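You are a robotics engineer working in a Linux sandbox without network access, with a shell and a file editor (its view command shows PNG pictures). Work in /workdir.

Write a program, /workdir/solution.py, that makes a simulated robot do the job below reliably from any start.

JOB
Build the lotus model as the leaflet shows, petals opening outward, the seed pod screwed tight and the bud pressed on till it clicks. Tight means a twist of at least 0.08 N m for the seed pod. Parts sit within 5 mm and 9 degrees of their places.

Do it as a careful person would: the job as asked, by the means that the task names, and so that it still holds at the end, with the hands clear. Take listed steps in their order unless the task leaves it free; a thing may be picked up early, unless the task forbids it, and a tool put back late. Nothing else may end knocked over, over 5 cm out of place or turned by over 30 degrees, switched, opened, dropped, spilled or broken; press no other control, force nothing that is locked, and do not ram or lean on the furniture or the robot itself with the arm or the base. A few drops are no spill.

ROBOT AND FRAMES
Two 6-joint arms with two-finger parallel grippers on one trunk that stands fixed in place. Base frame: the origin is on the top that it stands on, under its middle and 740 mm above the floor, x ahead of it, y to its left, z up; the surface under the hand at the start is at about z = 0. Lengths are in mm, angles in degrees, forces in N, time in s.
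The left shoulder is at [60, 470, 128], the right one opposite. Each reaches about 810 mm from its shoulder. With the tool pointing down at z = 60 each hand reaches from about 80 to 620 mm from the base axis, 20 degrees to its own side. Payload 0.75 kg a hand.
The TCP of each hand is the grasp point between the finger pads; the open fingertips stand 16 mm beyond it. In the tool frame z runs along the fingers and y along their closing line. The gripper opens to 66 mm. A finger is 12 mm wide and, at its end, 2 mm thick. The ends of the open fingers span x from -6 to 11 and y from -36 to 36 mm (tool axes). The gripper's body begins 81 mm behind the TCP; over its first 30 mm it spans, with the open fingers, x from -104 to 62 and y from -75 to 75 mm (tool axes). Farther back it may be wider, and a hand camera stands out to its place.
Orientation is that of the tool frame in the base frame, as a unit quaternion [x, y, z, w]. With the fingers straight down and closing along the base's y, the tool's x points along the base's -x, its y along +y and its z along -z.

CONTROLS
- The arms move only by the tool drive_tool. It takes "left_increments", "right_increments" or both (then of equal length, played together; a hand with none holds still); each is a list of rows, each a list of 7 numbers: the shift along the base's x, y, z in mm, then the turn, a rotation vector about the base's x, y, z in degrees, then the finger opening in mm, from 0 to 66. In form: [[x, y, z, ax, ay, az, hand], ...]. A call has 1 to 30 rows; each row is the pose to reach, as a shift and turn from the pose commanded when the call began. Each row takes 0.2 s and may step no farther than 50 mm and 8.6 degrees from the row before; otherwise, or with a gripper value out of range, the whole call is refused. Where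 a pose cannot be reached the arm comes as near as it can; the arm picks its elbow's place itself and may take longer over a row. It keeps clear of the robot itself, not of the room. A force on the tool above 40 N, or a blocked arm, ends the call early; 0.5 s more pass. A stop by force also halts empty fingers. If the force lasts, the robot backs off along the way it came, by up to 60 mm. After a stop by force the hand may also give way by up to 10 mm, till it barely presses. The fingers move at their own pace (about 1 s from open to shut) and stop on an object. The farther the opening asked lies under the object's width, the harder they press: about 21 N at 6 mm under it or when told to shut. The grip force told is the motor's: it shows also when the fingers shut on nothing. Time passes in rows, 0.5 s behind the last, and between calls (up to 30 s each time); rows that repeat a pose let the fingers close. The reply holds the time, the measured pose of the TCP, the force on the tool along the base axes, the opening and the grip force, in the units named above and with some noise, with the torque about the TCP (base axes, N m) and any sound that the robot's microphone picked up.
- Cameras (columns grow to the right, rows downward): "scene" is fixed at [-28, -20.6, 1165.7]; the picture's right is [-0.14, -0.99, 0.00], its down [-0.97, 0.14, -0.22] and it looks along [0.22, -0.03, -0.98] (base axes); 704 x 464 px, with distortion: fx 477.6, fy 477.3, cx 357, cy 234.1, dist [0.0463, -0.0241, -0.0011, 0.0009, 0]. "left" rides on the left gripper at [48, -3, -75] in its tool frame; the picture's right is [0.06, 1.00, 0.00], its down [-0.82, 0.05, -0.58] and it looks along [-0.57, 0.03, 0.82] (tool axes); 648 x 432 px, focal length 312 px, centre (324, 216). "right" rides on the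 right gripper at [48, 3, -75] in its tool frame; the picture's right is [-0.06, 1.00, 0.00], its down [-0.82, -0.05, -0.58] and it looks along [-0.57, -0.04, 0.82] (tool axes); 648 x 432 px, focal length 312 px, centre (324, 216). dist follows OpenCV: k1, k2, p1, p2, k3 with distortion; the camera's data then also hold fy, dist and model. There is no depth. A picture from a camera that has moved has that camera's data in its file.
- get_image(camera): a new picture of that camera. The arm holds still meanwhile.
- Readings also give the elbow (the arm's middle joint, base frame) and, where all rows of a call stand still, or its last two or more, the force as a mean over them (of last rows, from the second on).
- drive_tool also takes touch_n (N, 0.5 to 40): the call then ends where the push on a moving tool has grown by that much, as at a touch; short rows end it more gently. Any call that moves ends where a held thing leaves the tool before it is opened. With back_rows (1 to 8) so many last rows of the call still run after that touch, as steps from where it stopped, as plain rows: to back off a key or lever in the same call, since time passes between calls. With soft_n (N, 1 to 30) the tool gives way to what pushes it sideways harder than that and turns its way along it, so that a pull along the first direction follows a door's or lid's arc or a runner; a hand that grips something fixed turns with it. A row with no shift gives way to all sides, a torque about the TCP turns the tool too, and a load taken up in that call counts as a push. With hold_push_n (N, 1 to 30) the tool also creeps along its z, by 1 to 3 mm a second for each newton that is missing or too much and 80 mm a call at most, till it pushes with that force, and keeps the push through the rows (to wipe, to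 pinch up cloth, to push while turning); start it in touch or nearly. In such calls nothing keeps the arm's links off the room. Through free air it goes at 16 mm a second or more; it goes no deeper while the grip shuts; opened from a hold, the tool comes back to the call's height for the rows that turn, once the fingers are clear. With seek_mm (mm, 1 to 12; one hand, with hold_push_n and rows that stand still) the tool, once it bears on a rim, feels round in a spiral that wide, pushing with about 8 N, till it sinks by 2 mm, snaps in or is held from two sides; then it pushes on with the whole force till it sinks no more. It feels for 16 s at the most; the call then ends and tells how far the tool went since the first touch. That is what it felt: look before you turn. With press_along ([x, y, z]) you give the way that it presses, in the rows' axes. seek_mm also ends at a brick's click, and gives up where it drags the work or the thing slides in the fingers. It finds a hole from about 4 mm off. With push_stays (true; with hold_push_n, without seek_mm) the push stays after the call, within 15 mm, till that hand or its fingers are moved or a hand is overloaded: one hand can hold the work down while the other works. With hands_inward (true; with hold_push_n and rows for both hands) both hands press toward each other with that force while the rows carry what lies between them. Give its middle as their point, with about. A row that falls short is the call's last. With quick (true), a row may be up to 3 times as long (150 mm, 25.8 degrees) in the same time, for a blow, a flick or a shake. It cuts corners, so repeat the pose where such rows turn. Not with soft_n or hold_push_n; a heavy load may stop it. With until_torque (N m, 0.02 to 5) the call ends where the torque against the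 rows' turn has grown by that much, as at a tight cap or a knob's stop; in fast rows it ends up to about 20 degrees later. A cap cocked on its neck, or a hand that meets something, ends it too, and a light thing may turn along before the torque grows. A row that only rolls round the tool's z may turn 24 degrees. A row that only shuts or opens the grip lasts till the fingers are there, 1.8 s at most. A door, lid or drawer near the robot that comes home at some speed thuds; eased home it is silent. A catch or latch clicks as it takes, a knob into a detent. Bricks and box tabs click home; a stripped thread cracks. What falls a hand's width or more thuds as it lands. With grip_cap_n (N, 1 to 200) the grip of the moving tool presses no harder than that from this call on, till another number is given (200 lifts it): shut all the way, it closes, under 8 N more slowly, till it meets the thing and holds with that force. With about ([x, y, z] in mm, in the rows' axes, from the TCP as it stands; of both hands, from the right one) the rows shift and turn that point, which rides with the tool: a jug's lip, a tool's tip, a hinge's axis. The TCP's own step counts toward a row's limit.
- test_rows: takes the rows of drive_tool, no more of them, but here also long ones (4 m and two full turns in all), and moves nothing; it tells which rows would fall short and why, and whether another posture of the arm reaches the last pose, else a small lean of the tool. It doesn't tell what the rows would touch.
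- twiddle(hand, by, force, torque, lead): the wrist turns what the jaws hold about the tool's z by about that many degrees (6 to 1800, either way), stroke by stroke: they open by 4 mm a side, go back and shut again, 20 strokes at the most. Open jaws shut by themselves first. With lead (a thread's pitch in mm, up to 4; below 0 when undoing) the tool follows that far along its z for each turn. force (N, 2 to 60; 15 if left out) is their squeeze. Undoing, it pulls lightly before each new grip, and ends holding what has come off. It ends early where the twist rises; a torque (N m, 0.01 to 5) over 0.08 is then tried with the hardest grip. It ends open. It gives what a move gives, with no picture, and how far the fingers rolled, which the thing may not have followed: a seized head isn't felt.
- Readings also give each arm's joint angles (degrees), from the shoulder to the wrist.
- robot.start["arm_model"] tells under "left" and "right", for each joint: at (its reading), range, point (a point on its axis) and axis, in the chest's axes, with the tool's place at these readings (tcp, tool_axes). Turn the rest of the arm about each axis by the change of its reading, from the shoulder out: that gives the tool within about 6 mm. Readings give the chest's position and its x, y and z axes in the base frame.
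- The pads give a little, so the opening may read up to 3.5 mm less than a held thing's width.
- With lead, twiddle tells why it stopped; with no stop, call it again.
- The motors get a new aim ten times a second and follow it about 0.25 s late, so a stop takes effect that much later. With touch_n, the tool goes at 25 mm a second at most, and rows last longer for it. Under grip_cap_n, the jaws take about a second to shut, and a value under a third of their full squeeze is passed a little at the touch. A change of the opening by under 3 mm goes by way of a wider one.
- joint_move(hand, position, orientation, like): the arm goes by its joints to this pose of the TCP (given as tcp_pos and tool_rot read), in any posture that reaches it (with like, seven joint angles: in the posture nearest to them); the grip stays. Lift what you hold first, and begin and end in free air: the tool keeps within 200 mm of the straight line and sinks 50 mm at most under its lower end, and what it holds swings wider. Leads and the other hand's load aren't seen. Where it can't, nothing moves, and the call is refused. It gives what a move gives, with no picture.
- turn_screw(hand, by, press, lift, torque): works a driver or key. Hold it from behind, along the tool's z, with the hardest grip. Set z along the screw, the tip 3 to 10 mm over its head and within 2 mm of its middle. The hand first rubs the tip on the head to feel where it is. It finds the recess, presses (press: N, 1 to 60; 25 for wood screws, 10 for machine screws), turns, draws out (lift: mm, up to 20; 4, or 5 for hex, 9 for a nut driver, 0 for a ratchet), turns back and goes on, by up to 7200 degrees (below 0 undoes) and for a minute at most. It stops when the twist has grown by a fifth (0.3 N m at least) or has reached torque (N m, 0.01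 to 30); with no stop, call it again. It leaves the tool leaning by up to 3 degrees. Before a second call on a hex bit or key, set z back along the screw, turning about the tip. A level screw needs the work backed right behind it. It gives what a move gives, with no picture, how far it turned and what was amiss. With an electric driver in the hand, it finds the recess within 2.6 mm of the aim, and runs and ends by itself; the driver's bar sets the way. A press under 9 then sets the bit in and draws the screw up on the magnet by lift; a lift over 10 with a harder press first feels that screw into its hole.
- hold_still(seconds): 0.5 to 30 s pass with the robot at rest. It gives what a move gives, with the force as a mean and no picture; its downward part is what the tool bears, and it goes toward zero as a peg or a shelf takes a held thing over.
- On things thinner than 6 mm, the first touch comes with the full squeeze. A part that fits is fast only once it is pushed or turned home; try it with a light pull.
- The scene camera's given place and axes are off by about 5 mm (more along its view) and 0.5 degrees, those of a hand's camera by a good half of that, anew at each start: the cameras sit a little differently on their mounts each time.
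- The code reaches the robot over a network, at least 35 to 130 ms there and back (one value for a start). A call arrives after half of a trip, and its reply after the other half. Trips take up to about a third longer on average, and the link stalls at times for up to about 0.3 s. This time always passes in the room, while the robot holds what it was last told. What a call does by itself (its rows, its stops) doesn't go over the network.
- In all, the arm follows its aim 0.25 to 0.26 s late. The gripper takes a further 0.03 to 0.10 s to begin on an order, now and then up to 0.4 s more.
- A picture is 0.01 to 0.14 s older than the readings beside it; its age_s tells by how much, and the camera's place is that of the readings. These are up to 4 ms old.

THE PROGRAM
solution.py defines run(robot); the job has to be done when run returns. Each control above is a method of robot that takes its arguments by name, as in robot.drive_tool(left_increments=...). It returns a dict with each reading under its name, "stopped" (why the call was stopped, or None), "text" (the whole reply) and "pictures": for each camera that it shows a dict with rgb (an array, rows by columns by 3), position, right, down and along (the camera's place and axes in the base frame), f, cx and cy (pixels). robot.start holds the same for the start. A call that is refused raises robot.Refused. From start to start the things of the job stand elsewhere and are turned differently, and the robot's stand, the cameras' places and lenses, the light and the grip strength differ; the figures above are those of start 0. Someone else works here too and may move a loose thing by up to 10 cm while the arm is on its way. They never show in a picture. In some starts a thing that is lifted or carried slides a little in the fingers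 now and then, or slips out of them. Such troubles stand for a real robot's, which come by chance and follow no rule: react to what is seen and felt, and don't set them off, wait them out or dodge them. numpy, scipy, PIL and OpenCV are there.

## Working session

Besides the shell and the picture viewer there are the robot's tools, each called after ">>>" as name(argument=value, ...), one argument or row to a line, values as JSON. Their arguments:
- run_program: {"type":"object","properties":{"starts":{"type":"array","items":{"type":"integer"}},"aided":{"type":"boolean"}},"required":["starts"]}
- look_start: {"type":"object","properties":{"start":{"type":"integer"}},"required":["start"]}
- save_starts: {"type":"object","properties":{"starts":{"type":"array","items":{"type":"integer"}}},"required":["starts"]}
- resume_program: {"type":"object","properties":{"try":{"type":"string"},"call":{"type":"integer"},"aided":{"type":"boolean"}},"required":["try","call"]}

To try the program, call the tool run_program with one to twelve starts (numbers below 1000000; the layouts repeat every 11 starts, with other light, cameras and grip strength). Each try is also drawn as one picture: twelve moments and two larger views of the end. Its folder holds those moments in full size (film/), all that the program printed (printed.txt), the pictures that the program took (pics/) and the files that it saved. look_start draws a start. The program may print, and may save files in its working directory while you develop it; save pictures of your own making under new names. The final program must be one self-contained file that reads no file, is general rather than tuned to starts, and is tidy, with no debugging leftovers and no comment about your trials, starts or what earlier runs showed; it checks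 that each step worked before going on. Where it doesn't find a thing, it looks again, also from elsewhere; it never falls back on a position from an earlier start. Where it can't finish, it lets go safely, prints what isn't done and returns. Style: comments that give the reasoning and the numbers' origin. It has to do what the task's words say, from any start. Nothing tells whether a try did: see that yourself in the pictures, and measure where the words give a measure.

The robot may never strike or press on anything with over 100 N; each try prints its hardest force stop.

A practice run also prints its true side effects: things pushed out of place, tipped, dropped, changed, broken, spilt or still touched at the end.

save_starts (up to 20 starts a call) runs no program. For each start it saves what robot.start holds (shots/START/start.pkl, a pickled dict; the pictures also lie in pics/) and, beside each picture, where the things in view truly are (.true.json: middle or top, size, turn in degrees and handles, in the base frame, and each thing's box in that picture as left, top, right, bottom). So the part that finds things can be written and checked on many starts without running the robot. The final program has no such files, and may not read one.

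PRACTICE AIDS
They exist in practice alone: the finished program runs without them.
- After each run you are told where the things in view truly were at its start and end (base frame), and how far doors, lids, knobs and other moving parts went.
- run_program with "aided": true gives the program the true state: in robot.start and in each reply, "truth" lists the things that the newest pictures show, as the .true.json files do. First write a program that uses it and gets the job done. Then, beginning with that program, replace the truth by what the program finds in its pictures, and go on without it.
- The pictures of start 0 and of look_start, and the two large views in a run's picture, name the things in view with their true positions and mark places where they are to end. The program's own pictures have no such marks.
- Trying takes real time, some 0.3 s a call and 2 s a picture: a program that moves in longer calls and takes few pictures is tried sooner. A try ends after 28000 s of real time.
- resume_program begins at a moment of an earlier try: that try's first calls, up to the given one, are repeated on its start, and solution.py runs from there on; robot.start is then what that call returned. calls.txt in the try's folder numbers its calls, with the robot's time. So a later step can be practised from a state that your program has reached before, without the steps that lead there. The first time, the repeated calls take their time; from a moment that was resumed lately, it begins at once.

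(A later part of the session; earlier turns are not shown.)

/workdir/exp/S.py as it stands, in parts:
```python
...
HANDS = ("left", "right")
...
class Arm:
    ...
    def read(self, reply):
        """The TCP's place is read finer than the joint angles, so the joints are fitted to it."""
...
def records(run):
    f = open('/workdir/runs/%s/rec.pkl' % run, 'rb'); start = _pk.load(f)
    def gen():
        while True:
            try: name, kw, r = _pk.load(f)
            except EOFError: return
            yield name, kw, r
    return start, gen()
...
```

```bash
cd /workdir; grep -n -E "pressing|peck|TROUBLE|failed|plan |next |watch" runs/020_start83/log.txt | tail -90 | cut -c1-190
```

```text
293: 645  1091   pressing [0.77 0.51 2.47] 
294: 646  1092   pressing [ 0.77 -0.2   2.56] 
295: 647  1093   pressing [-0.19  0.38  2.39] 
296: 648  1094   pressing [-0.45  0.83  2.18] 
297: 649  1095   pressing [-0.21 -0.01  2.3 ] 
299: 653  1097   watch 0.70 0.58 0.41 foot=[-0.57  0.43  3.92] held=[ 0.  -0.  -0.  -0.  -0.1 -0. ] base=[ 0.2 -0.5 -0.  -0.1] shift=[-0.4  1.8 -1.5]
300: 654  1100   fitting failed where=slide:318 < move:2112 < enter:2122 < run:2220
301: 654  1100 TROUBLE the left arm can't reach that far where=slide:318 < withdraw:2139 < run:2224 < mount:2423 < build:2458
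302: 659  1107 next left fit=inf relay=11.98 grasp=round 0 -105 0 at=[220. 100. 150.]
304: 660  1110 TROUBLE a move was cut short (stopped in row 13 (left hand): the force on the tool passed its limit at 61 N (the readings are from after the stop); the commanded pose is now t
306: 666  1119 TROUBLE in recover a move was cut short (stopped in row 6 (left hand): the force on the tool passed its limit at 42 N (the readings are from after the stop); the commanded pos
307: 666  1119 next left fit=inf relay=11.86 grasp=round 0 -105 0 at=[220. 100. 150.]
310: 672  1131 TROUBLE the bud is not where it was where=approach:1911 < hand_over:1964 < mount:2421 < build:2458
315: 693  1172 plan left [317. 509.  15.] round 0 60 0 cost=0.95 brushed=0
320: 702  1188 next left fit=0.69 relay=inf grasp=None at=None
322: 708  1201   watch 0.18 0.04 foot=[ 4.94  7.4  31.35] held=[-2.8  3.4  0.1 -3.  -2.5  0.1] base=[-3.8 -3.6  0.2 -1.7] shift=[-0.9 -0.9  0.1]
324: 708  1201 TROUBLE the base is not where it was where=locate:2098 < run:2216 < mount:2423 < build:2458
327: 724  1222 next left fit=0.69 relay=inf grasp=None at=None
329: 730  1237   watch 0.13 0.83 foot=[ 3.99 -5.66 34.38] held=[-2.2  1.6 -0.1 -1.4 -1.9 -0.2] base=[-0.1  0.8 -0.4 -1.2] shift=[-0.   0.2 -0.2]
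332: 730  1237   watch 0.66 0.16 0.82 foot=[-9.01 -6.   38.48] held=[ 0.2 -0.  -0.3 -0.   0.3 -0.2] base=[-0.4 -0.5 -0.  -0.1] shift=[ 0.3  0.9 -0.6]
334: 735  1251   watch 0.28 0.13 0.75 foot=[ 0.8   1.98 13.64] held=[-0.5 -0.7  0.5 -0.6 -2.3  4.4] base=[0.3 1.2 0.1 0.2] shift=[-0.3 -0.8 -0.4]
335: 735  1251   fitting failed where=follow:2109 < enter:2124 < run:2220
336: 736  1255 TROUBLE the bud is not where it was where=follow:2109 < enter:2124 < run:2220 < mount:2423 < build:2458
341: 757  1291 plan left [454. 531.  16.] round 0 45 0 cost=0.41 brushed=0
346: 766  1308 next left fit=0.11 relay=inf grasp=None at=None
348: 772  1319   watch 0.07 0.32 foot=[-1.99 16.33 32.52] held=[-0.5 -0.8  0.2  0.7 -0.4 -0. ] base=[-1.3 -0.4  0.2 -4.2] shift=[-0.3 -0.2  0.2]
351: 772  1319   watch 0.79 0.09 0.33 foot=[-16.27  16.32  35.8 ] held=[-0.  -0.  -0.   0.6  0.3  0.2] base=[-0.3 -0.2 -0.2  0. ] shift=[ 0.2  1.3 -0.8]
353: 779  1341   watch 0.17 0.13 0.19 foot=[-2.06 -1.46 16.37] held=[-1.1  0.3 -0.1 -0.9  1.4  2.5] base=[-0.9 -0.7 -0.3  0.1] shift=[ 0.9  3.7 -1. ]
354: 779  1341   fitting failed where=follow:2109 < enter:2124 < run:2220
355: 780  1344 TROUBLE the bud is not where it was where=follow:2109 < enter:2124 < run:2220 < mount:2423 < build:2458
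360: 801  1382 plan left [450. 529.  15.] round 0 45 0 cost=0.41 brushed=0
365: 810  1398 next left fit=0.11 relay=inf grasp=None at=None
367: 816  1408   watch 0.11 0.47 foot=[ 1.67 -0.66 34.19] held=[ 0.8 -0.3 -0.1  0.3  0.7 -0. ] base=[ 0.1 -1.2 -0.2  0.9] shift=[-0.1 -0.3 -0.1]
370: 816  1408   watch 0.76 0.12 0.47 foot=[-12.37  -0.27  36.27] held=[ 0.  -0.  -0.1 -0.   0.5  0. ] base=[ 0.6  0.   0.1 -0.4] shift=[-0.2  1.9 -0.9]
372: 822  1426   watch 0.26 0.09 0.46 foot=[ 2.94  0.96 12.82] held=[-0.4 -0.  -0.2 -0.2 -1.3 -0.2] base=[ 0.  -0.4 -0.1 -0.3] shift=[-0.   2.3 -0.3]
373: 822  1426   fitting failed where=follow:2109 < enter:2124 < run:2220
374: 823  1429 TROUBLE the bud is not where it was where=follow:2109 < enter:2124 < run:2220 < mount:2423 < build:2458
379: 844  1466 plan left [452. 527.  15.] round 0 45 0 cost=0.41 brushed=0
384: 853  1482 next left fit=0.11 relay=inf grasp=None at=None
386: 859  1493   watch 0.20 0.41 foot=[ 4.63  6.32 36.76] held=[ 1.1 -2.1 -0.   1.8  1.  -0. ] base=[ 0.3 -0.6 -0.2  1.4] shift=[ 0.1 -0.2 -0.2]
389: 859  1493   watch 0.76 0.21 0.46 foot=[-9.14  5.89 38.64] held=[ 0.   0.  -0.1  0.6  0.3 -0.2] base=[ 0.6 -0.1  0.1 -0.5] shift=[-0.5  1.4 -0.6]
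391: 865  1512   watch 0.34 0.09 0.52 foot=[-3.98 -0.73 13.59] held=[-0.8  0.1 -0.4 -1.6  4.4  5.1] base=[ 0.8 -0.3 -0.1 -0.1] shift=[-1.3  2.1 -0.6]
392: 865  1512   fitting failed where=follow:2109 < enter:2124 < run:2220
393: 866  1516 TROUBLE the bud is not where it was where=follow:2109 < enter:2124 < run:2220 < mount:2423 < build:2458
398: 887  1553 plan left [450. 526.  15.] round 0 45 0 cost=0.41 brushed=0
403: 896  1568 next left fit=0.11 relay=inf grasp=None at=None
405: 902  1579   watch 0.05 0.61 foot=[ 9.26 -6.55 36.44] held=[-2.6 -2.1  0.1  1.8 -2.3 -0.1] base=[-0.2 -0.2 -0.3  0.5] shift=[-0.  -0.1 -0.2]
408: 902  1579   watch 0.72 0.08 0.63 foot=[-4.92 -8.9  38.62] held=[ 0.   0.  -0.1 -0.2  0.3 -0. ] base=[ 1.  -1.4  0.1 -0.2] shift=[-1.   1.5 -1.1]
410: 908  1598   watch 0.25 0.09 0.57 foot=[-1.31  0.19 14.19] held=[-1.   0.3 -0.8 -0.4  3.8 -3.5] base=[-0.9  0.6 -0.3 -0.2] shift=[ 0.3  1.1 -0.2]
411: 908  1598   fitting failed where=follow:2109 < enter:2124 < run:2220
412: 909  1602 TROUBLE the bud is not where it was where=follow:2109 < enter:2124 < run:2220 < mount:2423 < build:2458
417: 930  1638 plan left [450. 529.  15.] round 0 45 0 cost=0.41 brushed=0
422: 939  1656 next left fit=0.11 relay=inf grasp=None at=None
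424: 945  1666   watch 0.33 0.61 foot=[ 0.38 -7.74 32.98] held=[-1.   3.9 -0.  -3.4 -0.8 -0.1] base=[-0.1 -1.9  1.5 -2. ] shift=[-1.3  0.8 -0.2]
427: 945  1666   watch 0.72 0.35 0.62 foot=[-12.4   -6.28  36.51] held=[-0.  -0.  -0.   0.4  0.4  0. ] base=[-0.2 -0.1 -0.   0.1] shift=[-0.2  1.8 -1.5]
429: 951  1686   watch 0.20 0.24 0.69 foot=[ 2.1  -3.71 16.14] held=[-1.2  0.2 -0.2  0.9  0.6 -2.7] base=[ 0.8 -0.3  0.1  0.1] shift=[-2.7  0.3  0.3]
430: 951  1686   fitting failed where=follow:2109 < enter:2124 < run:2220
431: 952  1689 TROUBLE the bud is not where it was where=follow:2109 < enter:2124 < run:2220 < mount:2423 < build:2458
436: 973  1725 plan left [451. 530.  15.] round 0 45 0 cost=0.41 brushed=0
441: 982  1741 next left fit=0.11 relay=inf grasp=None at=None
443: 988  1752   watch 0.13 0.42 foot=[ 0.99 12.48 39.99] held=[ 3.8 -2.8  0.1  2.5  3.3 -0. ] base=[ 0.4  0.1 -1.3  0.7] shift=[ 0.1  0.  -0.9]
446: 988  1752   watch 0.75 0.14 0.50 foot=[-13.8   13.27  41.72] held=[ 0.  -0.  -0.   0.3  0.2 -0.2] base=[ 0.6 -0.3  0.1 -0.4] shift=[-0.8  1.1 -0.2]
448: 994  1769   watch 0.28 0.13 0.57 foot=[-1.69  0.76 12.32] held=[ 0.2  0.3  0.5 -0.6  4.6  0.8] base=[-0.1 -0.   0.  -0.3] shift=[-0.3  1.3 -1.8]
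449: 994  1769   fitting failed where=follow:2109 < enter:2124 < run:2220
450: 995  1772 TROUBLE the bud is not where it was where=follow:2109 < enter:2124 < run:2220 < mount:2423 < build:2458
455:1016  1807 plan left [450. 527.  15.] round 0 45 0 cost=0.41 brushed=0
460:1025  1825 next left fit=0.11 relay=inf grasp=None at=None
462:1031  1837   watch 0.18 0.69 foot=[ 3.91 -1.98 37.16] held=[-0.2 -0.8 -0.   0.6 -0.2 -0. ] base=[-1.1 -0.8  0.7  0.6] shift=[-0.3 -0.2  0.5]
465:1031  1837   watch 0.74 0.19 0.72 foot=[-6.04 -5.14 39.07] held=[ 0.1  0.  -0.1 -0.6  0.  -0.3] base=[ 1.4 -2.   0.4 -0.2] shift=[-0.8  2.1 -1.3]
467:1037  1856   watch 0.28 0.21 0.83 foot=[ 1.02 -1.11 10.26] held=[ 0.   0.5  0.8  0.1 -1.7 -0.2] base=[1.2 1.1 0.4 0. ] shift=[-2.7  0.7 -2.2]
468:1037  1856   fitting failed where=follow:2109 < enter:2124 < run:2220
469:1038  1860 TROUBLE the bud is not where it was where=follow:2109 < enter:2124 < run:2220 < mount:2423 < build:2458
474:1059  1900 plan left [460. 522.  14.] round 0 45 0 cost=0.41 brushed=0
479:1068  1918 next left fit=0.11 relay=inf grasp=None at=None
481:1074  1930   watch 0.13 0.43 foot=[-0.32  5.99 34.06] held=[ 0.3  1.2  0.4 -1.1  0.3  0. ] base=[ 0.1 -0.8 -0.3  0.3] shift=[ 0.1 -0.3 -0.1]
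484:1074  1930   watch 0.79 0.14 0.46 foot=[-12.62   4.22  37.14] held=[ 0.  -0.  -0.1  1.   0.4 -0.1] base=[ 0.5 -0.5 -0.2 -0.4] shift=[-0.4  1.6 -0.9]
486:1080  1949   watch 0.36 0.19 0.46 foot=[ 1.5  -0.94 11.28] held=[-0.6 -0.   1.  -0.1  6.2  2.9] base=[ 0.3  0.7  0.  -0.4] shift=[-0.9  0.9 -1.9]
487:1081  1954   peck 0 [0. 0.] felt=[-0.59  0.22  1.52]
489:1083  1954   watch 0.29 0.19 0.48 foot=[-1.14  0.54  2.04] held=[-0.4  0.5  0.1  0.7  3.5 -1.2] base=[-0.1  0.6 -0.1 -0.3] shift=[-1.   0.4 -1.5]
490:1083  1954   fitting failed where=follow:2109 < enter:2128 < run:2220
491:1085  1958 TROUBLE the bud is not where it was where=follow:2109 < enter:2128 < run:2220 < mount:2423 < build:2458
496:1106  1994 plan left [448. 525.  16.] round 0 45 0 cost=0.41 brushed=0
501:1115  2011 next left fit=0.11 relay=inf grasp=None at=None
503:1121  2022   watch 0.13 0.46 foot=[ 0.29  3.81 41.51] held=[ 2.1 -0.4  0.1  0.4  1.9 -0. ] base=[ 0.1 -0.7 -0.1  1.2] shift=[ 0.  -0.2 -0.1]
506:1121  2022   watch 0.79 0.14 0.47 foot=[-10.54   4.41  43.07] held=[ 0.  -0.  -0.  -0.1  0.  -0.4] base=[ 0.4 -0.3 -0.2 -0.5] shift=[-0.2  1.9 -1.3]
508:1126  2037   watch 0.39 0.11 0.52 foot=[ 0.6   1.75 13.42] held=[-0.9  0.2  0.   1.3  8.4 -1.4] base=[ 0.3  0.2  0.1 -0.5] shift=[-0.7  0.7 -1.3]
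509:1128  2045   peck 0 [0. 0.] felt=[-0.49 -0.01  0.63]
511:1130  2045   watch 0.27 0.12 0.53 foot=[-1.48 -0.62  1.15] held=[-0.6  0.2  0.5 -0.1  7.2 -0.1] base=[ 0.8  0.7  0.2 -0.4] shift=[-2.   0.8 -1.1]
512:1130  2045   fitting failed where=follow:2109 < enter:2128 < run:2220
513:1132  2051 TROUBLE the bud is not where it was where=follow:2109 < enter:2128 < run:2220 < mount:2423 < build:2458
```

```bash
cd /workdir; cat exp/calls.py; cat exp/drop.py; cat exp/e11.py; cat dev.py | head -150
```

```text
"""calls.py run first last [hand] : raw readings of recorded calls"""
import sys; sys.path.insert(0,'/workdir/exp')
from S import *
start,g=records(sys.argv[1]); a,b=int(sys.argv[2]),int(sys.argv[3])
for n,(name,kw,r) in enumerate(g,1):
    if n>b: break
    if n<a or name=='get_image': continue
    hs=[h for h in HANDS if h+'_increments' in kw or kw.get('hand')==h] or HANDS
    for h in hs:
        rows=kw.get(h+'_increments',[[0]*7]); o={k:v for k,v in kw.items() if 'increments' not in k}
        print(n,'%.0f'%r['time'],h[0],len(rows),np.round(rows[-1],1).tolist(),o or '','| p',r[h+'_tcp_pos'],'F',r[h+'_contact_force'],'op',r[h+'_opening'],*(['j',r[h+'_joint angles']] if len(sys.argv)>4 else []),r['stopped'] or '',r.get('heard',''),{k:v for k,v in r.items() if 'out of reach' in k} or '')
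def _undone(self): return [k for k in less(ORDER, self.mounted()) if k not in ('large', 'small')]
Builder.undone = _undone
_travel = Room.travel; _dropped = set()
def travel(self, arm, goal, rest=0):
    thing = self.held_by(arm)
    if thing and thing.kind not in _dropped:
        _dropped.add(thing.kind); r = np.random.default_rng(int(abs(arm.joints).sum() * 100))
        corners = [arm.joints] + self.route(arm, goal); rows = []
        for a, b in zip(corners, corners[1:]):
            if abs(b - a).max() > 0.05: rows += arm.paced([b], start=a)
        rows = rows[:1 + int(len(rows) * r.uniform(0.1, 0.7))]
        self.link.drive({arm: arm.aims_along(rows)}); DEBUG('DROP', thing.kind, thing.middle.round())
        arm.grip(min(66, arm.opening + 25), may_stop=True); arm.grip(0, may_stop=True)
        raise Failed('dropped')
    return _travel(self, arm, goal, rest)
Room.travel = travel
_fa = Builder.find_anew
def find_anew(self, thing):
    _fa(self, thing); DEBUG('REFOUND', *['%s %s %.2f t%.0f' % (t.kind, t.middle.round(), t.support, angle_between(t.pose[:3, 2], Z)) for t in self.loose(thing.kind)])
Builder.find_anew = find_anew

def run(robot):
    robot = Recorder(robot)
    try:
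        F = restore('/workdir/runs/014_start38/ck/0269_snug.ck', robot); arm = F.arm; link = F.link; h = arm.name
        for a in link.arms: a.read(robot.start) if 'left_tcp_pos' in robot.start else None
        r = robot._r.twiddle(hand=h, by=60, force=15, torque=0.11, lead=1.0); DEBUG('twiddle', r['text'])
        arm.read(r); arm.forget_aim(); arm.grip(44, grip_cap_n=200); arm.relax(0)
        def sweep(tag, step, n):
            for k in range(n):
                aim = np.r_[arm.aim[:5], arm.aim[5] + step]
                r = link.drive({arm: [aim] * 4}, free=False, may_stop=True)
                DEBUG(tag, k, 'aim', arm.aim[5], 'j', arm.joints[5], 'Mz', r[h + '_wrist_torque'][2], 'Fz', r[h + '_contact_force'][2], arm.opening)
        sweep('undo', -0.6, 45)
        sweep('do', 0.6, 20)
        r = link.drive({arm: [np.r_[arm.aim[:5], arm.aim[5] + k] for k in np.arange(1, 21) * 2.0]}, free=False, may_stop=True, until_torque=0.06); DEBUG('until', arm.joints[5], r['text'])
        sweep('more', 0.3, 6)
        sweep('undo', -0.6, 25)
        arm.relax(44); F.hands.draw_back(arm)
        rng = np.random.default_rng(0); out = []
        other = F.room.partner(arm); F.room.park(arm); F.room.park(other)
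        for arm in link.arms:
            r = link.drive({arm: [arm.aim] * 3}, free=False)
            first = chain(arm.shoulder, arm.aim)[0]
            for k in range(450 if arm.name == 'left' else 150):
                pole = k % 6 == 5
                centre = np.zeros(3) if pole else arm.shoulder * [1, 1, 0]
                head = rng.uniform(10, 80) * arm.side if pole else rng.uniform(-110, 50) * arm.side
                z = rng.choice([18, 18, 30, 60, 100, 160]); op = float(rng.choice([20, 45, 62]))
                rot = spin(Z * head) @ spin(X * rng.uniform(-35, 35)) @ spin(Y * (180 - rng.uniform(-45, 25))) @ spin(Z * rng.uniform(-150, 150))
                tools = [pose(centre + flat(head) * d + Z * z, rot) for d in np.r_[260, np.linspace(215, 75, 29)]]
                js = unchain(arm.shoulder, np.array(tools))
                if not within_range(js[:18], 3).all(): continue
                try: r = robot._r.test_rows(**{arm.name + '_increments': [[*twist_between(first, t).tolist(), op] for t in tools]})
                except robot.Refused as e: r = dict(text='REFUSED %s' % e)
                out.append((arm.name, pole, op, tools, r['text']))
                if len(out) < 3: DEBUG('test', r['text'][:1500])
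                _pk.dump(out, open('keep.pkl', 'wb'))
    except Exception: _tb.print_exc(file=_LOG)

# ======================= development only
import pickle as _pk, time as _time, os as _os, traceback as _tb
np.set_printoptions(precision=2, suppress=True, linewidth=170)
_REC = None; _LOG = None
def DEBUG(tag, *a, trace=False, **k):
    if trace: k['where'] = ' < '.join('%s:%d' % (f.name, f.lineno) for f in _tb.extract_tb(_sys.exc_info()[2])[::-1][:5])
    t = '%4d %5.0f' % (_REC.n, _REC.t) if _REC else ''
    print(t, tag, *[np.round(x, 2) if isinstance(x, (float, np.floating)) else x for x in a], *['%s=%s' % (n, np.round(v, 2) if isinstance(v, (float, np.floating)) else v) for n, v in k.items()], flush=True, file=_LOG)
class Recorder:
    def __init__(s, robot):
        global _REC, _LOG
        _LOG = open('log.txt', 'w')
        s._r = robot; s.start = robot.start; s.Refused = robot.Refused; s.n = 0; s.t = robot.start.get('time', 0); _REC = s
        s._f = open('rec.pkl', 'wb'); _pk.dump(robot.start, s._f); s.truth = robot.start.get('truth'); s.seen = set(robot.start)
    def __getattr__(s, name):
        def f(**kw):
            r = getattr(s._r, name)(**kw); s.n += 1; s.t = r.get('time', s.t); s.truth = r.get('truth', s.truth)
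            o = {k: v for k, v in r.items() if k != 'text'}
            if 'pictures' in o: o['pictures'] = {c: dict(p, rgb=cv2.imencode('.png', p['rgb'], [cv2.IMWRITE_PNG_COMPRESSION, 1])[1]) for c, p in o['pictures'].items()}
            _pk.dump((name, kw, o), s._f); s._f.flush()
            extra = {k: v for k, v in r.items() if k not in s.seen and k not in ('taken', 'truth', 'pictures') and 'allow a turn' not in k and 'mean force' not in k and 'so far' not in k}
            if extra or r['stopped']: DEBUG('   reply', name, r['stopped'], extra)
            return r
        return f
def checkpoint(name, obj):
    _publish()
    link = obj.link if hasattr(obj, 'link') else obj; r = link.robot; link.robot = None
    _os.makedirs('ck', exist_ok=True); _pk.dump((_REC.n, obj), open(name + '.ck', 'wb')); link.robot = r
class _U(_pk.Unpickler):
    def find_class(s, m, n): return globals()[n] if n in globals() and isinstance(globals()[n], type) else super().find_class(m, n)
def restore(path, robot=None):
    n, obj = _U(open(path, 'rb')).load(); link = obj.link if hasattr(obj, 'link') else obj; link.robot = robot
    if robot is not None: robot.n = n
    return obj
import sys as _sys, types as _types
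def _publish():
    m = _sys.modules.setdefault('S', _types.ModuleType('S'))
    for k, v in list(globals().items()):
        if isinstance(v, type) and v.__module__ in (__name__, 'S'): v.__module__ = 'S'; setattr(m, k, v)

def records(run):
    f = open('/workdir/runs/%s/rec.pkl' % run, 'rb'); start = _pk.load(f)
    def gen():
        while True:
            try: name, kw, r = _pk.load(f)
            except EOFError: return
            yield name, kw, r
    return start, gen()
def unpack(r):
    if 'pictures' in r: r = dict(r, pictures={c: dict(p, rgb=cv2.imdecode(p['rgb'], 1)) for c, p in r['pictures'].items()})
    return r
class Replay:
    class Refused(Exception): pass
    def __init__(s, run): s.start, s.g = records(run); s.n = 0
    def __getattr__(s, name):
        def f(**kw):
            n, k, r = next(s.g); s.n += 1
            assert n == name, (s.n, n, name)
            return unpack(r)
        return f
def all_views(run, link, first=0, skip=0):
    """views of a recorded run with the calibration of link; dict call number -> View"""
    start, g = records(run); out = {}
    for a in link.arms: a.read(start)
    for n, (name, kw, r) in enumerate(g, first + 1):
        if 'left_tcp_pos' in r:
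            for a in link.arms: a.read(r)
        if name == 'get_image' and kw['camera'] != 'scene' and n > skip:
            a = link.arms[HANDS.index(kw['camera'])]; out[n] = View(a, unpack(r)['pictures'][a.name]); out[n].truth = r.get('truth')
    return out

class Fake:
    """replays the first n calls of a run, then moves ideally and repeats the last picture"""
    class Refused(Exception): pass
    def __init__(s, run, n): s.rp = Replay(run); s.start = s.rp.start; s.left = n; s.last = s.start; s.pic = dict(s.start['pictures']); s.moved = False; s.aim = {}; s.width = {h: 0 for h in HANDS}
    def __getattr__(s, name):
        def f(**kw):
            if s.left > 0:
                s.left -= 1; r = getattr(s.rp, name)(**kw)
                if 'left_tcp_pos' in r: s.last = r
                return r
            if name == 'get_image': return dict(stopped=None, pictures=s.pic)
            r = dict(s.last); r['stopped'] = None; r['text'] = ''; s.moved = True
            for h in HANDS:
                rows = kw.get(h + '_increments')
                if rows:
                    sh = np.array([60, 470 if h == 'left' else -470, 128.]); j = np.array(r[h + '_joint angles'])[READ_SLOTS] * READ_SIGNS[h]; A = Arm.__new__(Arm); A.shoulder = sh; A.extra_friction = 0; T0 = chain(sh, s.aim.get(h, j - A.sag(j)))[0]; prev = T0
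                    for row in rows:
                        T = nudged(T0, np.array(row[:6])); d = twist_between(prev, T); prev = T
                        assert norm(d[:3]) <= 50 and norm(d[3:]) <= 8.6, d
                        s.aim[h] = unchain(sh, T); to = s.aim[h] + A.sag(j); j = np.clip(j, to - A.friction(j), to + A.friction(j)); T = chain(sh, j)[0]
                    q = np.zeros(7); q[READ_SLOTS] = j * READ_SIGNS[h]
                    r.update({h + '_joint angles': list(q), h + '_tcp_pos': list(T[:3, 3]), h + '_tool_rot': list(Rotation.from_matrix(T[:3, :3]).as_quat()), h + '_opening': rows[-1][6] or s.width[h]})
                    r['time'] += 0.2 * len(rows) + 0.5
            s.last = r; return r
        return f

_LAST = {}; NOVIEW = False
def DEBUG_FIT(things, views, normal, shifts):
    _LAST['shifts'] = shifts
    c = np.linalg.inv(normal)
    for i, t in enumerate(things): t.doubt = np.sqrt(np.diag(c))[6 * i:6 * i + 6]
def DEBUG_FIRSTS(spreads): _LAST['firsts'] = [t.pose for t in spreads]
def moved(thing, first):
    at = FINGERTIPS if isinstance(thing.holder, Arm) else apply(first, thing.shape.centre)
    return np.r_[apply(thing.pose @ inverse(first), at) - at, twist_between(first, thing.pose)[3:]].round(1)
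def DEBUG_VIEW(tag, view, things, others=()):
    if _REC is None: return
    if isinstance(view, list): return [DEBUG_VIEW(tag + ' ' + v.arm.name[0], v, things, others) for v in view]
    if NOVIEW: return
    im = cv2.resize(view.rgb, None, fx=2, fy=2, interpolation=cv2.INTER_CUBIC)
    for th in things:
        T = shifted(th.place(view), view.shift * (view.arm not in th.carriers())); p, a, k = th.shape.outline(apply(inverse(T), view.eye), 1.5); P = apply(T, p)
        ok = view.frames(P); ok[ok] = unhidden(view.eye, (P + 2 * unit(view.eye - P))[ok], blockers(view, [o for o in others if o is not th]))
        for q, kk in zip(view.project(P[ok]) * 2 + .5, k[ok]): im[int(q[1] + .5):int(q[1] + 2.5), int(q[0] + .5):int(q[0] + 2.5)] = [(255, 0, 0), (0, 0, 255), (0, 255, 255)][kk]
    _os.makedirs('dv', exist_ok=True); cv2.imwrite('dv/%04d_%s.jpg' % (_REC.n, tag.replace(' ', '_')), im[..., ::-1], [cv2.IMWRITE_JPEG_QUALITY, 88])
def CHECKPOINT(name, obj):
    if _REC: checkpoint('ck/%04d_%s' % (_REC.n, name), obj)

_run = run
def dev_run(robot):
    import resource
    robot = Recorder(robot)
    try: _run(robot)
    except Exception: _tb.print_exc(file=_LOG); print(_tb.format_exc()[-300:])
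    DEBUG('END', cpu=_time.process_time(), mb=resource.getrusage(0).ru_maxrss // 1024)
run = dev_run
_recover = Builder.recover
def _logged(s, *a):
    try: _recover(s, *a)
    except Failed as e: DEBUG('TROUBLE in recover', e, trace=True); raise
Builder.recover = _logged

VERBOSE = False
def DEBUG_FIND(*a, **k):
    if VERBOSE: DEBUG(*a, **k)
```

```bash
cd /workdir; sed -n 215,300p runs/020_start83/log.txt | cut -c1-170; cd exp; python3 calls.py 020_start83 585 655 j | cut -c1-230
```

```text
 530   934 DROP bud [ 393. -320.  111.]
 532   937 TROUBLE dropped where=travel:2647 < take_places:2055 < run:2214 < mount:2423 < build:2458
 546   959   tray left tray 0.61 27 [ 1.   2.2  0.   0.  -0.  -0.5]
 546   959   tray right tray 0.69 890 [-0.   0.4 -0.2  0.  -0.  -0. ]
 546   959 found; missing []
 546   959 REFOUND bud [ 410. -344.   23.] 0.72 t107
 546   959 plan right [ 410. -344.   23.] round 1 90 0 cost=7.05 brushed=0
 548   965   sight bud [np.float64(0.75)] moved=[ 0.4 -0.  -0.6 -0.4  0.3  0.4]
 550   969   at grasp 0.73 [-0.16 -0.43 -0.71  0.03 -0.13  0.13]
 552   971   gripped round 1 90 0 opening=15.6 width=16.9
 554   973   sight bud [np.float64(0.86)] moved=[-2.4 -0.4  0.4 -0.4 -2.3 -0.3]
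 554   973 next right fit=inf relay=6.17 grasp=round 0 45 0 at=[220. 100. 240.]
 558   981   sight bud [np.float64(0.86)] moved=[ 0.2 -0.2  0.7  0.1 -0.5  0.1]
 561   988   sight bud [np.float64(0.82)] moved=[ 1.   0.8 -2.8 -0.3  0.3 -0.4]
 563   992   at grasp 0.35 [ 0.31  0.39 -0.16  0.2  -0.03  0.11]
 565   994   gripped round 0 45 0 opening=30.9 width=33.2
 569   998   sight bud [np.float64(0.76)] moved=[ 0.2 -0.2  0.3 -0.2 -0.7  1.2]
 569   998 next left fit=0.11 relay=inf grasp=None at=None
 572  1009 lookout [ 43.31   7.37  59.69   3.52 107.02 -34.41] drag=[0. 0. 0.]
 576  1013   watch 0.63 0.48 foot=[-1.38  2.3  32.25] held=[-0.4 -0.4  1.2  0.4 -0.3  0.8] base=[ 0.3  0.6 -1.3 -0.2] shift=[-0.1 -0.6 -0.5]
 576  1013   model 0.66 moved=3.03
 576  1013   sight bud [np.float64(0.71), np.float64(0.68), np.float64(0.68), np.float64(0.69), np.float64(0.69)] moved=[ 0.1 -0.2  0.1  0.5 -0.5  0.3]
 576  1013   watch 0.69 0.61 0.57 foot=[-1.23  0.19 32.4 ] held=[ 0.1 -0.  -0.1  0.1 -0.3  0.1] base=[ 0.3  0.1 -0.2 -0.2] shift=[-0.1  2.1 -1.8]
 579  1016   sight bud [np.float64(0.71), np.float64(0.66), np.float64(0.68)] moved=[ 0.1  0.1 -0.3  0.7 -0.2  0.7]
 579  1016   watch 0.70 0.64 0.56 foot=[ 0.1  -0.6  13.35] held=[-0.1  0.   0.1 -0.2  0.4 -0.2] base=[ 0.2  0.3  0.1 -0.2] shift=[-0.4  1.7 -1.6]
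 580  1019   peck 0 [0. 0.] felt=[-0.4   0.03  4.16]
 582  1019   sight bud [np.float64(0.72)] moved=[ 0.2  0.1  0.6  0.8 -0.1  0.7]
 582  1019   watch 0.72 0.57 0.52 foot=[-0.86  0.47  3.7 ] held=[-0.   0.   0.  -0.1 -0.1 -0.1] base=[-0.1  0.1 -0.  -0.1] shift=[-0.2  1.7 -1.2]
 583  1021   pressing [0.5  2.32 2.22] 
 584  1022   pressing [0.59 1.3  2.21] 
 585  1023   pressing [ 1.61 -0.04  2.05] 
 586  1024   pressing [ 1.08 -0.51  2.09] 
 587  1025   pressing [ 0.9  -0.53  2.18] 
 588  1027   pressing [ 0.79 -0.41  2.13] 
 589  1028   pressing [0.3  0.51 2.18] 
 590  1029   pressing [0.14 0.62 2.14] 
 591  1030   pressing [-0.76  2.06  2.21] 
 595  1032   sight bud [np.float64(0.72)] moved=[-0.5 -0.5 -0.1  0.4 -0.5 -0. ]
 595  1032   watch 0.71 0.52 0.49 foot=[-0.62  0.7   2.72] held=[ 0.  -0.  -0.   0.1 -0.1  0. ] base=[ 0.1 -0.2  0.  -0. ] shift=[ 0.1  1.7 -1. ]
 599  1036   sight bud [np.float64(0.71), np.float64(0.68), np.float64(0.67)] moved=[ 0.2  0.3 -0.4 -0.7 -1.6 -1.2]
 599  1036   watch 0.69 0.55 0.52 foot=[-0.78  0.85 13.97] held=[ 0.   0.  -0.  -0.4 -0.1 -0.4] base=[ 0.1  0.1 -0.1  0.1] shift=[ 0.1  1.4 -1.1]
 600  1040   peck 1 [0. 0.] felt=[0.81 0.51 3.63]
 602  1040   sight bud [np.float64(0.7), np.float64(0.66), np.float64(0.67)] moved=[ 0.2  0.3  0.2  0.3 -1.3 -0. ]
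 602  1040   watch 0.71 0.55 0.52 foot=[-0.46  0.54  3.11] held=[ 0.   0.   0.  -0.1 -0.  -0.1] base=[ 0.   0.1  0.1 -0.1] shift=[-0.   1.4 -1.1]
 603  1042   pressing [0.45 0.93 2.66] 
 604  1043   pressing [1.53 1.32 2.64] 
 605  1044   pressing [0.76 1.61 2.35] 
 606  1045   pressing [0.63 2.01 2.25] 
 607  1046   pressing [0.44 0.23 2.14] 
 608  1048   pressing [ 0.55 -0.58  2.17] 
 609  1049   pressing [-0.23  0.37  2.3 ] 
 610  1050   pressing [-0.93  0.74  2.17] 
 611  1051   pressing [-0.79  0.31  2.23] 
 615  1053   sight bud [np.float64(0.69), np.float64(0.67), np.float64(0.66)] moved=[-0.8 -0.1 -0.2  0.  -1.9 -1.7]
 615  1053   watch 0.70 0.56 0.51 foot=[-0.41  0.28  2.7 ] held=[ 0.   0.  -0.  -0.3 -0.1 -0.3] base=[-0.1 -0.1  0.  -0.1] shift=[ 0.1  1.4 -1.2]
 618  1060   peck 2 [0. 0.] felt=[ 0.27 -0.01  4.59]
 620  1060   sight bud [np.float64(0.69), np.float64(0.65), np.float64(0.65)] moved=[ 0.   0.1 -0.2 -0.3 -1.6 -0.9]
 620  1060   watch 0.67 0.57 0.53 foot=[-0.16  0.08  4.61] held=[ 0.   0.   0.  -0.2  0.  -0.2] base=[ 0.1  0.   0.1 -0.1] shift=[-0.3  1.7 -1.2]
 621  1062   pressing [0.09 0.85 3.1 ] 
 622  1064   pressing [0.32 1.11 2.88] 
 623  1065   pressing [0.67 0.03 2.94] 
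 624  1066   pressing [-0.13  1.99  2.57] 
 625  1067   pressing [-0.31  1.73  2.69] 
 626  1068   pressing [0.43 0.41 2.5 ] 
 627  1070   pressing [ 0.91 -1.75  2.73] 
 628  1071   pressing [ 0.73 -1.56  2.64] 
 629  1072   pressing [-0.97  1.2   2.46] 
 633  1074   sight bud [np.float64(0.68), np.float64(0.66), np.float64(0.66)] moved=[ 0.  -0.3 -0.5  0.8 -0.6  0.4]
 633  1074   watch 0.69 0.54 0.51 foot=[-0.4   0.52  2.89] held=[-0.  -0.  -0.   0.1 -0.1  0.1] base=[ 0.1  0.   0.1 -0.1] shift=[-0.1  1.5 -0.9]
 637  1080   sight bud [np.float64(0.68), np.float64(0.66), np.float64(0.66)] moved=[ 0.3  0.1  0.2  1.  -0.6  1.3]
 637  1080   watch 0.68 0.57 0.45 foot=[-0.7   0.85 13.26] held=[ 0.  -0.  -0.   0.2 -0.1  0.3] base=[0.2 0.2 0.2 0.1] shift=[-0.1  1.2 -1. ]
 638  1084   peck 3 [0.  1.1] felt=[0.58 0.4  4.65]
 640  1084   sight bud [np.float64(0.72)] moved=[-0.5  0.1 -0.   0.9 -1.3  0.8]
 640  1084   watch 0.70 0.59 0.41 foot=[-0.8   1.2   4.99] held=[ 0.   0.  -0.  -0.2 -0.1 -0.3] base=[ 0.2 -0.1  0.  -0.1] shift=[-0.4  1.4 -1.3]
 641  1086   pressing [0.35 0.55 3.1 ] 
 642  1087   pressing [0.81 0.75 2.68] 
 643  1088   pressing [0.7  0.97 2.57] 
 644  1090   pressing [0.82 0.98 2.61] 
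 645  1091   pressing [0.77 0.51 2.47] 
 646  1092   pressing [ 0.77 -0.2   2.56] 
 647  1093   pressing [-0.19  0.38  2.39] 
 648  1094   pressing [-0.45  0.83  2.18] 
 649  1095   pressing [-0.21 -0.01  2.3 ] 
 653  1097   sight bud [np.float64(0.71), np.float64(0.68), np.float64(0.68)] moved=[-0.2 -0.3  0.2  0.4 -1.4 -0.6]
 653  1097   watch 0.70 0.58 0.41 foot=[-0.57  0.43  3.92] held=[ 0.  -0.  -0.  -0.  -0.1 -0. ] base=[ 0.2 -0.5 -0.  -0.1] shift=[-0.4  1.8 -1.5]
 654  1100   fitting failed where=slide:318 < move:2112 < enter:2122 < run:2220
585 1023 l 3 [0.9, 0.9, -2.9, 0.7, 0.3, -0.0, 0.0]  | p [349.1, -117.6, 178.3] F [-1.5, 2.2, 2.2] op 30.9 j [65.8, 35.3, 0.0, 57.2, -9.4, 45.9, 13.9]   
586 1024 l 3 [1.7, -0.1, -3.0, 0.1, 0.1, 0.1, 0.0]  | p [349.8, -117.1, 178.3] F [2.9, -8.2, 7.8] op 30.9 j [65.7, 35.2, 0.0, 57.2, -9.1, 45.9, 13.8]   
587 1025 l 3 [1.0, -0.6, -3.0, 0.2, -0.1, 0.0, 0.0]  | p [350.0, -117.1, 178.4] F [-5.9, 10.6, -0.5] op 30.9 j [65.7, 35.2, 0.0, 57.2, -9.1, 45.9, 13.8]   
588 1027 l 3 [0.9, -0.6, -3.0, 0.2, -0.1, 0.0, 0.0]  | p [350.1, -117.2, 178.4] F [-6.2, 8.8, 3.1] op 30.9 j [65.7, 35.3, 0.0, 57.2, -9.1, 45.9, 13.8]   
589 1028 l 3 [0.7, -0.5, -3.0, 0.2, -0.1, -0.0, 0.0]  | p [350.6, -118.2, 178.4] F [-6.7, 11.5, 3.9] op 30.9 j [65.7, 35.6, 0.0, 56.5, -9.1, 46.3, 13.8]   
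590 1029 l 3 [0.2, 0.5, -3.0, 0.2, -0.1, -0.1, 0.0]  | p [350.7, -118.3, 178.4] F [-1.9, 0.3, 8.8] op 30.9 j [65.7, 35.7, 0.0, 56.5, -9.2, 46.3, 13.8]   
591 1030 l 3 [0.1, 0.6, -3.0, 0.2, -0.1, -0.1, 0.0]  | p [351.3, -119.4, 178.4] F [1.1, -6.5, 11.6] op 30.9 j [65.7, 35.7, 0.0, 56.7, -9.3, 45.5, 13.8]   
592 1031 l 3 [-0.6, 1.8, -2.9, 0.6, 0.2, 0.0, 0.0]  | p [351.2, -119.2, 178.3] F [-1.5, -1.2, 11.4] op 30.9 j [65.8, 35.4, 0.0, 57.3, -9.6, 44.9, 14.1]   
593 1032 l 1 [-3.8, -4.9, 34.6, -4.1, -0.9, 0.1, 0.0]  | p [351.1, -119.2, 178.5] F [2.3, -5.6, 0.7] op 30.9 j [65.8, 35.4, 0.0, 57.3, -9.6, 45.0, 14.2]   
596 1034 l 4 [-0.6, 0.3, 13.7, -0.5, -0.1, 0.0, 0.0]  | p [351.0, -119.2, 185.9] F [-0.9, 3.2, 0.1] op 30.9 j [65.8, 35.4, 0.0, 55.8, -9.3, 46.6, 14.0]   
597 1036 l 10 [-0.1, -3.4, -14.7, 3.9, 0.7, 0.1, 0.0]  | p [350.5, -120.8, 189.5] F [-6.3, 14.3, 0.8] op 30.8 j [66.1, 37.4, 0.0, 50.7, -9.6, 51.8, 13.4]   
600 1040 l 8 [1.8, 2.5, -6.8, 1.2, 0.1, -1.2, 0.0]  | p [349.4, -121.0, 179.2] F [2.7, -7.5, 3.6] op 30.9 j [66.0, 38.1, 0.0, 50.8, -8.6, 52.1, 11.3]   
603 1042 l 5 [-3.5, -3.5, -7.8, 1.9, 0.3, -0.3, 0.0]  | p [348.4, -121.8, 178.8] F [-6.8, 13.5, 0.6] op 30.9 j [66.2, 38.9, 0.0, 49.3, -9.0, 53.6, 11.2]   
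604 1043 l 3 [0.7, 0.6, -2.9, 0.8, 0.1, -0.0, 0.0]  | p [347.4, -122.8, 178.8] F [-6.4, 13.0, 0.6] op 30.9 j [66.4, 39.5, 0.0, 47.9, -9.3, 55.0, 11.1]   
605 1044 l 3 [1.7, 1.4, -2.9, 0.0, 0.2, 0.0, 0.0]  | p [348.2, -122.9, 178.5] F [2.3, -7.0, 9.3] op 30.9 j [66.3, 39.5, 0.0, 48.0, -9.1, 54.7, 11.0]   
606 1045 l 3 [0.9, 1.6, -2.9, 0.2, 0.1, 0.0, 0.0]  | p [348.2, -123.1, 178.4] F [3.9, -12.5, 14.2] op 30.9 j [66.3, 39.4, 0.0, 48.4, -9.1, 54.2, 11.0]   
607 1046 l 3 [0.9, 1.9, -2.9, 0.4, 0.3, 0.1, 0.0]  | p [348.7, -121.6, 178.3] F [-3.1, 4.0, 8.4] op 30.9 j [66.1, 39.2, 0.0, 48.5, -8.7, 54.6, 10.7]   
608 1048 l 3 [0.4, 0.2, -2.9, 0.2, -0.1, 0.2, 0.0]  | p [348.6, -120.8, 178.4] F [1.7, -8.1, 12.3] op 30.9 j [66.1, 39.2, 0.0, 48.5, -8.7, 54.8, 10.7]   
609 1049 l 3 [0.5, -0.5, -3.0, 0.1, -0.2, 0.1, 0.0]  | p [349.4, -121.6, 178.5] F [1.0, -7.1, 14.8] op 30.9 j [66.1, 39.2, 0.0, 48.6, -8.9, 54.4, 11.3]   
610 1050 l 3 [-0.3, 0.2, -2.9, 0.5, -0.1, -0.3, 0.0]  | p [349.8, -121.9, 178.4] F [-3.4, 3.8, 10.3] op 30.9 j [66.1, 39.1, 0.0, 49.1, -9.1, 53.8, 11.1]   
611 1051 l 3 [-0.7, 0.5, -2.9, 0.6, 0.3, -0.1, 0.0]  | p [349.7, -121.6, 178.4] F [-3.2, 3.4, 10.7] op 30.9 j [66.1, 39.0, 0.0, 49.0, -9.1, 54.0, 11.1]   
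612 1052 l 3 [-0.6, 0.2, -2.9, 0.5, 0.3, -0.1, 0.0]  | p [348.9, -120.3, 178.3] F [-0.8, -3.8, 15.9] op 30.9 j [66.2, 39.3, 0.0, 48.4, -9.2, 55.1, 10.8]   
613 1053 l 1 [-3.4, -2.8, 42.4, -4.5, -1.3, 0.2, 0.0]  | p [348.7, -120.5, 178.4] F [6.4, -12.5, 5.5] op 30.9 j [66.2, 39.3, 0.0, 48.3, -9.2, 55.1, 10.8]   
616 1055 l 4 [0.0, -1.2, 0.3, 0.6, 0.3, -0.1, 0.0]  | p [348.5, -120.0, 183.9] F [-3.8, 8.4, 0.8] op 30.8 j [66.2, 39.3, 0.0, 47.2, -9.2, 56.2, 10.8]   
617 1058 l 12 [1.4, -1.1, -2.1, 2.6, 0.4, -1.5, 0.0]  | p [348.3, -121.7, 189.8] F [-4.4, 8.0, -0.6] op 30.8 j [66.2, 42.1, 0.0, 40.2, -7.9, 62.4, 7.6]   
618 1060 l 7 [-0.3, 4.1, 16.3, -2.2, -1.2, 0.2, 0.0]  | p [348.6, -121.5, 180.3] F [7.7, -18.2, 3.8] op 30.8 j [66.1, 41.5, 0.0, 43.0, -8.0, 60.0, 8.0]   
621 1062 l 6 [0.8, -4.6, -31.2, 3.9, 1.7, -1.3, 0.0]  | p [348.7, -122.8, 178.8] F [-6.7, 13.9, -0.3] op 30.8 j [66.0, 42.6, 0.0, 41.1, -7.3, 61.6, 6.6]   
622 1064 l 3 [0.2, 0.4, -2.9, 0.9, 0.0, -0.3, 0.0]  | p [348.5, -123.3, 178.6] F [0.2, -1.0, 4.8] op 30.8 j [66.0, 43.5, 0.0, 39.3, -7.1, 63.0, 5.8]   
623 1065 l 3 [0.4, 1.0, -2.9, 0.3, -0.0, 0.1, 0.0]  | p [348.3, -122.5, 178.7] F [-3.5, 5.5, 3.0] op 30.8 j [66.0, 43.5, 0.0, 39.1, -7.1, 63.5, 5.8]   
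624 1066 l 3 [0.6, 0.2, -3.0, -0.0, -0.2, 0.1, 0.0]  | p [348.8, -124.2, 178.3] F [4.4, -13.5, 15.1] op 30.8 j [66.0, 43.5, 0.0, 39.5, -7.3, 62.6, 5.9]   
625 1067 l 3 [0.1, 1.9, -2.9, 0.4, 0.2, 0.1, 0.0]  | p [348.9, -123.7, 178.4] F [3.2, -10.6, 12.4] op 30.8 j [66.0, 43.0, 0.0, 40.5, -7.5, 61.8, 6.4]   
626 1068 l 3 [-0.0, 1.4, -2.8, 0.8, 0.3, -0.2, 0.0]  | p [348.2, -122.7, 178.3] F [-2.2, 0.5, 10.3] op 30.8 j [66.0, 43.0, 0.0, 40.4, -7.4, 62.3, 5.8]   
627 1070 l 3 [0.7, 0.4, -2.9, 0.3, 0.3, 0.2, 0.0]  | p [347.9, -120.8, 178.6] F [-6.5, 11.9, 3.8] op 30.9 j [66.0, 43.1, 0.0, 39.9, -7.4, 63.3, 5.8]   
628 1071 l 3 [0.9, -1.4, -3.1, -0.3, 0.0, 0.1, 0.0]  | p [348.1, -121.0, 178.5] F [-5.6, 8.2, 8.4] op 30.9 j [66.0, 43.2, 0.0, 39.7, -7.4, 63.4, 5.8]   
629 1072 l 3 [0.7, -1.2, -3.1, -0.3, 0.0, 0.1, 0.0]  | p [349.7, -123.2, 178.2] F [0.2, -4.2, 15.2] op 30.9 j [65.9, 43.2, 0.0, 40.0, -7.2, 62.2, 6.1]   
630 1073 l 3 [-0.8, 1.0, -2.9, 0.6, 0.1, -0.1, 0.0]  | p [349.8, -123.6, 178.0] F [-0.9, -2.9, 15.8] op 30.9 j [65.9, 42.8, 0.0, 41.0, -7.3, 61.2, 6.1]   
631 1074 l 1 [-3.6, -4.1, 43.3, -4.9, -1.6, -0.2, 0.0]  | p [350.0, -122.8, 178.4] F [-1.1, 4.1, -0.3] op 30.9 j [65.9, 42.9, 0.0, 40.7, -7.3, 61.7, 6.4]   
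634 1076 l 5 [-0.0, -1.0, -6.1, 1.2, 0.8, 0.2, 0.0]  | p [349.6, -122.8, 184.8] F [-7.1, 16.1, -0.4] op 30.9 j [65.9, 43.2, 0.0, 38.9, -7.2, 63.3, 6.3]   
635 1080 l 15 [-0.5, -2.1, 4.3, 2.0, -0.0, 0.4, 0.0]  | p [349.7, -125.7, 189.3] F [-7.4, 17.3, 0.6] op 30.9 j [66.3, 46.9, 0.0, 30.6, -8.0, 69.2, 6.3]   
638 1084 l 15 [0.1, 3.0, 18.0, -1.4, -0.9, 2.4, 0.0]  | p [348.8, -125.8, 180.9] F [7.9, -20.3, 4.3] op 30.9 j [66.9, 48.2, 0.0, 29.4, -9.8, 70.6, 8.6]   
641 1086 l 6 [-1.6, -2.8, -32.5, 3.5, 1.0, 1.1, 0.0]  | p [347.7, -125.4, 179.1] F [-5.9, 15.2, -0.1] op 30.9 j [67.3, 49.1, 0.0, 27.9, -10.8, 72.0, 9.8]   
642 1087 l 3 [0.5, 0.3, -3.0, 0.7, 0.0, 0.1, 0.0]  | p [347.2, -125.8, 178.7] F [1.8, -5.5, 9.4] op 31.0 j [67.5, 49.8, 0.0, 26.6, -11.1, 72.9, 9.8]   
643 1088 l 3 [1.0, 0.7, -2.9, 0.3, 0.2, -0.0, 0.0]  | p [347.4, -126.2, 178.6] F [2.1, -6.1, 10.4] op 31.0 j [67.5, 50.9, 0.0, 24.4, -11.2, 74.3, 9.7]   
644 1090 l 3 [0.8, 1.2, -3.0, 0.0, 0.1, -0.2, 0.0]  | p [347.1, -126.0, 178.6] F [-5.0, 11.4, 1.1] op 31.0 j [67.5, 49.7, 0.0, 26.8, -11.1, 72.7, 9.7]   
645 1091 l 3 [1.1, 0.9, -2.9, 0.3, 0.3, 0.1, 0.0]  | p [347.2, -125.6, 178.5] F [0.9, -5.1, 12.1] op 31.0 j [67.4, 49.6, 0.0, 26.9, -11.1, 72.7, 9.7]   
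646 1092 l 3 [1.0, 0.5, -2.9, 0.3, 0.2, 0.1, 0.0]  | p [347.3, -125.0, 178.6] F [-6.6, 12.1, 3.9] op 31.0 j [67.4, 50.0, 0.0, 26.0, -11.1, 73.5, 9.7]   
647 1093 l 3 [0.9, -0.0, -3.0, 0.1, 0.1, -0.1, 0.0]  | p [348.5, -125.3, 178.4] F [-1.8, -0.6, 13.3] op 31.0 j [67.2, 50.1, 0.0, 25.9, -10.5, 73.3, 9.5]   
648 1094 l 3 [-0.3, 0.4, -3.0, 0.4, -0.3, 0.0, 0.0]  | p [348.4, -125.6, 178.2] F [3.2, -12.9, 19.5] op 31.0 j [67.2, 48.9, 0.0, 28.6, -10.8, 71.4, 9.7]   
649 1095 l 3 [-0.2, 0.6, -2.9, 0.8, 0.2, 0.2, 0.0]  | p [348.3, -125.2, 178.4] F [-6.2, 10.6, 8.6] op 31.0 j [67.4, 50.1, 0.0, 26.0, -11.2, 73.4, 9.9]   
650 1097 l 3 [-0.1, 0.2, -3.0, 0.2, 0.1, -0.3, 0.0]  | p [348.1, -125.0, 178.3] F [-5.2, 7.7, 10.1] op 31.0 j [67.4, 49.9, 0.0, 26.4, -11.2, 73.1, 9.8]   
651 1097 l 1 [-4.4, -2.8, 43.5, -4.4, -1.5, 0.1, 0.0]  | p [348.3, -125.1, 180.1] F [3.8, -10.2, 4.2] op 31.0 j [67.4, 50.2, 0.0, 25.5, -11.1, 73.7, 9.7]   
654 1100 l 7 [-0.1, -1.6, -6.2, 1.1, 0.6, -0.1, 0.0]  | p [348.3, -125.3, 185.2] F [-5.7, 14.6, -0.1] op 31.0 j [67.4, 51.4, 0.0, 22.2, -11.1, 75.7, 9.6]   
655 1101 r 1 [-0.4, -0.4, 1.8, 0.2, -0.4, 0.1, 66.0]  | p [338.6, -191.9, 338.5] F [-3.4, -1.5, -5.1] op 65.7 j [43.2, 7.2, 0.0, 59.6, 3.6, 107.1, -34.6]   
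```

```bash
cd /workdir/exp; cat > budstat.py <<'E'
import sys,glob,re; sys.path.insert(0,'/workdir/exp')
from S import *
for run in sorted(glob.glob('/workdir/runs/01[6-9]_*')+glob.glob('/workdir/runs/020_*')):
    run=run.split('/')[-1]
    try: L=open('/workdir/runs/%s/log.txt'%run).read().splitlines()
    except: continue
    ns=[int(l.split()[0]) for l in L if 'pressing' in l]
    if not ns: continue
    start,g=records(run); out=[]
    for n,(name,kw,r) in enumerate(g,1):
        if n>ns[-1]+1: break
        if ns[0]-3<=n and name=='drive_tool' and len(out)<12:
            h=[h for h in HANDS if h+'_increments' in kw][0]
            out.append('%.0f%s'%(r[h+'_contact_force'][2],'*' if r.get('heard') else '')); j=r[h+'_joint angles']; p=r[h+'_tcp_pos']
    print(run,len(ns),h[0],'reach %.0f'%np.hypot(p[0]-60,abs(p[1]-470*(1 if h=='left' else -1))),' '.join(out))
E
export OMP_NUM_THREADS=1 OPENBLAS_NUM_THREADS=1; time python3 budstat.py
```

```text
016_start31 2 r reach 479 4 -0 -0* -2
016_start33 1 r reach 465 3 4* 0
016_start34 1 l reach 569 1 6* 0
016_start39 3 r reach 458 2 -1 -0 0* 0
016_start40 1 l reach 564 4 7* 4
016_start41 1 r reach 657 5 4* -1
016_start46 1 r reach 454 3 10* 3
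017_start45 2 r reach 517 4 4 7* -1
017_start47 1 l reach 564 3 8* -1
017_start48 1 l reach 471 3 0* -4
017_start49 1 r reach 562 3 1* -2
017_start50 1 r reach 457 3 3* -1
017_start51 1 l reach 563 4 6* 2
017_start52 2 r reach 656 2 3 3* 1
017_start53 2 r reach 480 4 5 14* 1
017_start54 2 r reach 514 4 6 10* -1
019_start66 1 r reach 465 3 2* -0
019_start67 1 l reach 569 4 5* 1
019_start69 1 l reach 561 3 4* -2
019_start70 2 l reach 468 3 4 1* -2
019_start71 1 r reach 562 -0 5* -4
019_start72 1 r reach 457 2 5* -0
019_start73 2 l reach 561 4 4 4* 4
019_start74 2 r reach 657 2 6 2* -4
019_start75 1 r reach 481 4 7* -4
019_start79 1 r reach 454 4 12* 0
020_start83 36 l reach 657 3 8 9 2 8 -0 3 4 9 12 11 1
real	0m4.247s
user	0m1.360s
sys	0m2.081s
```

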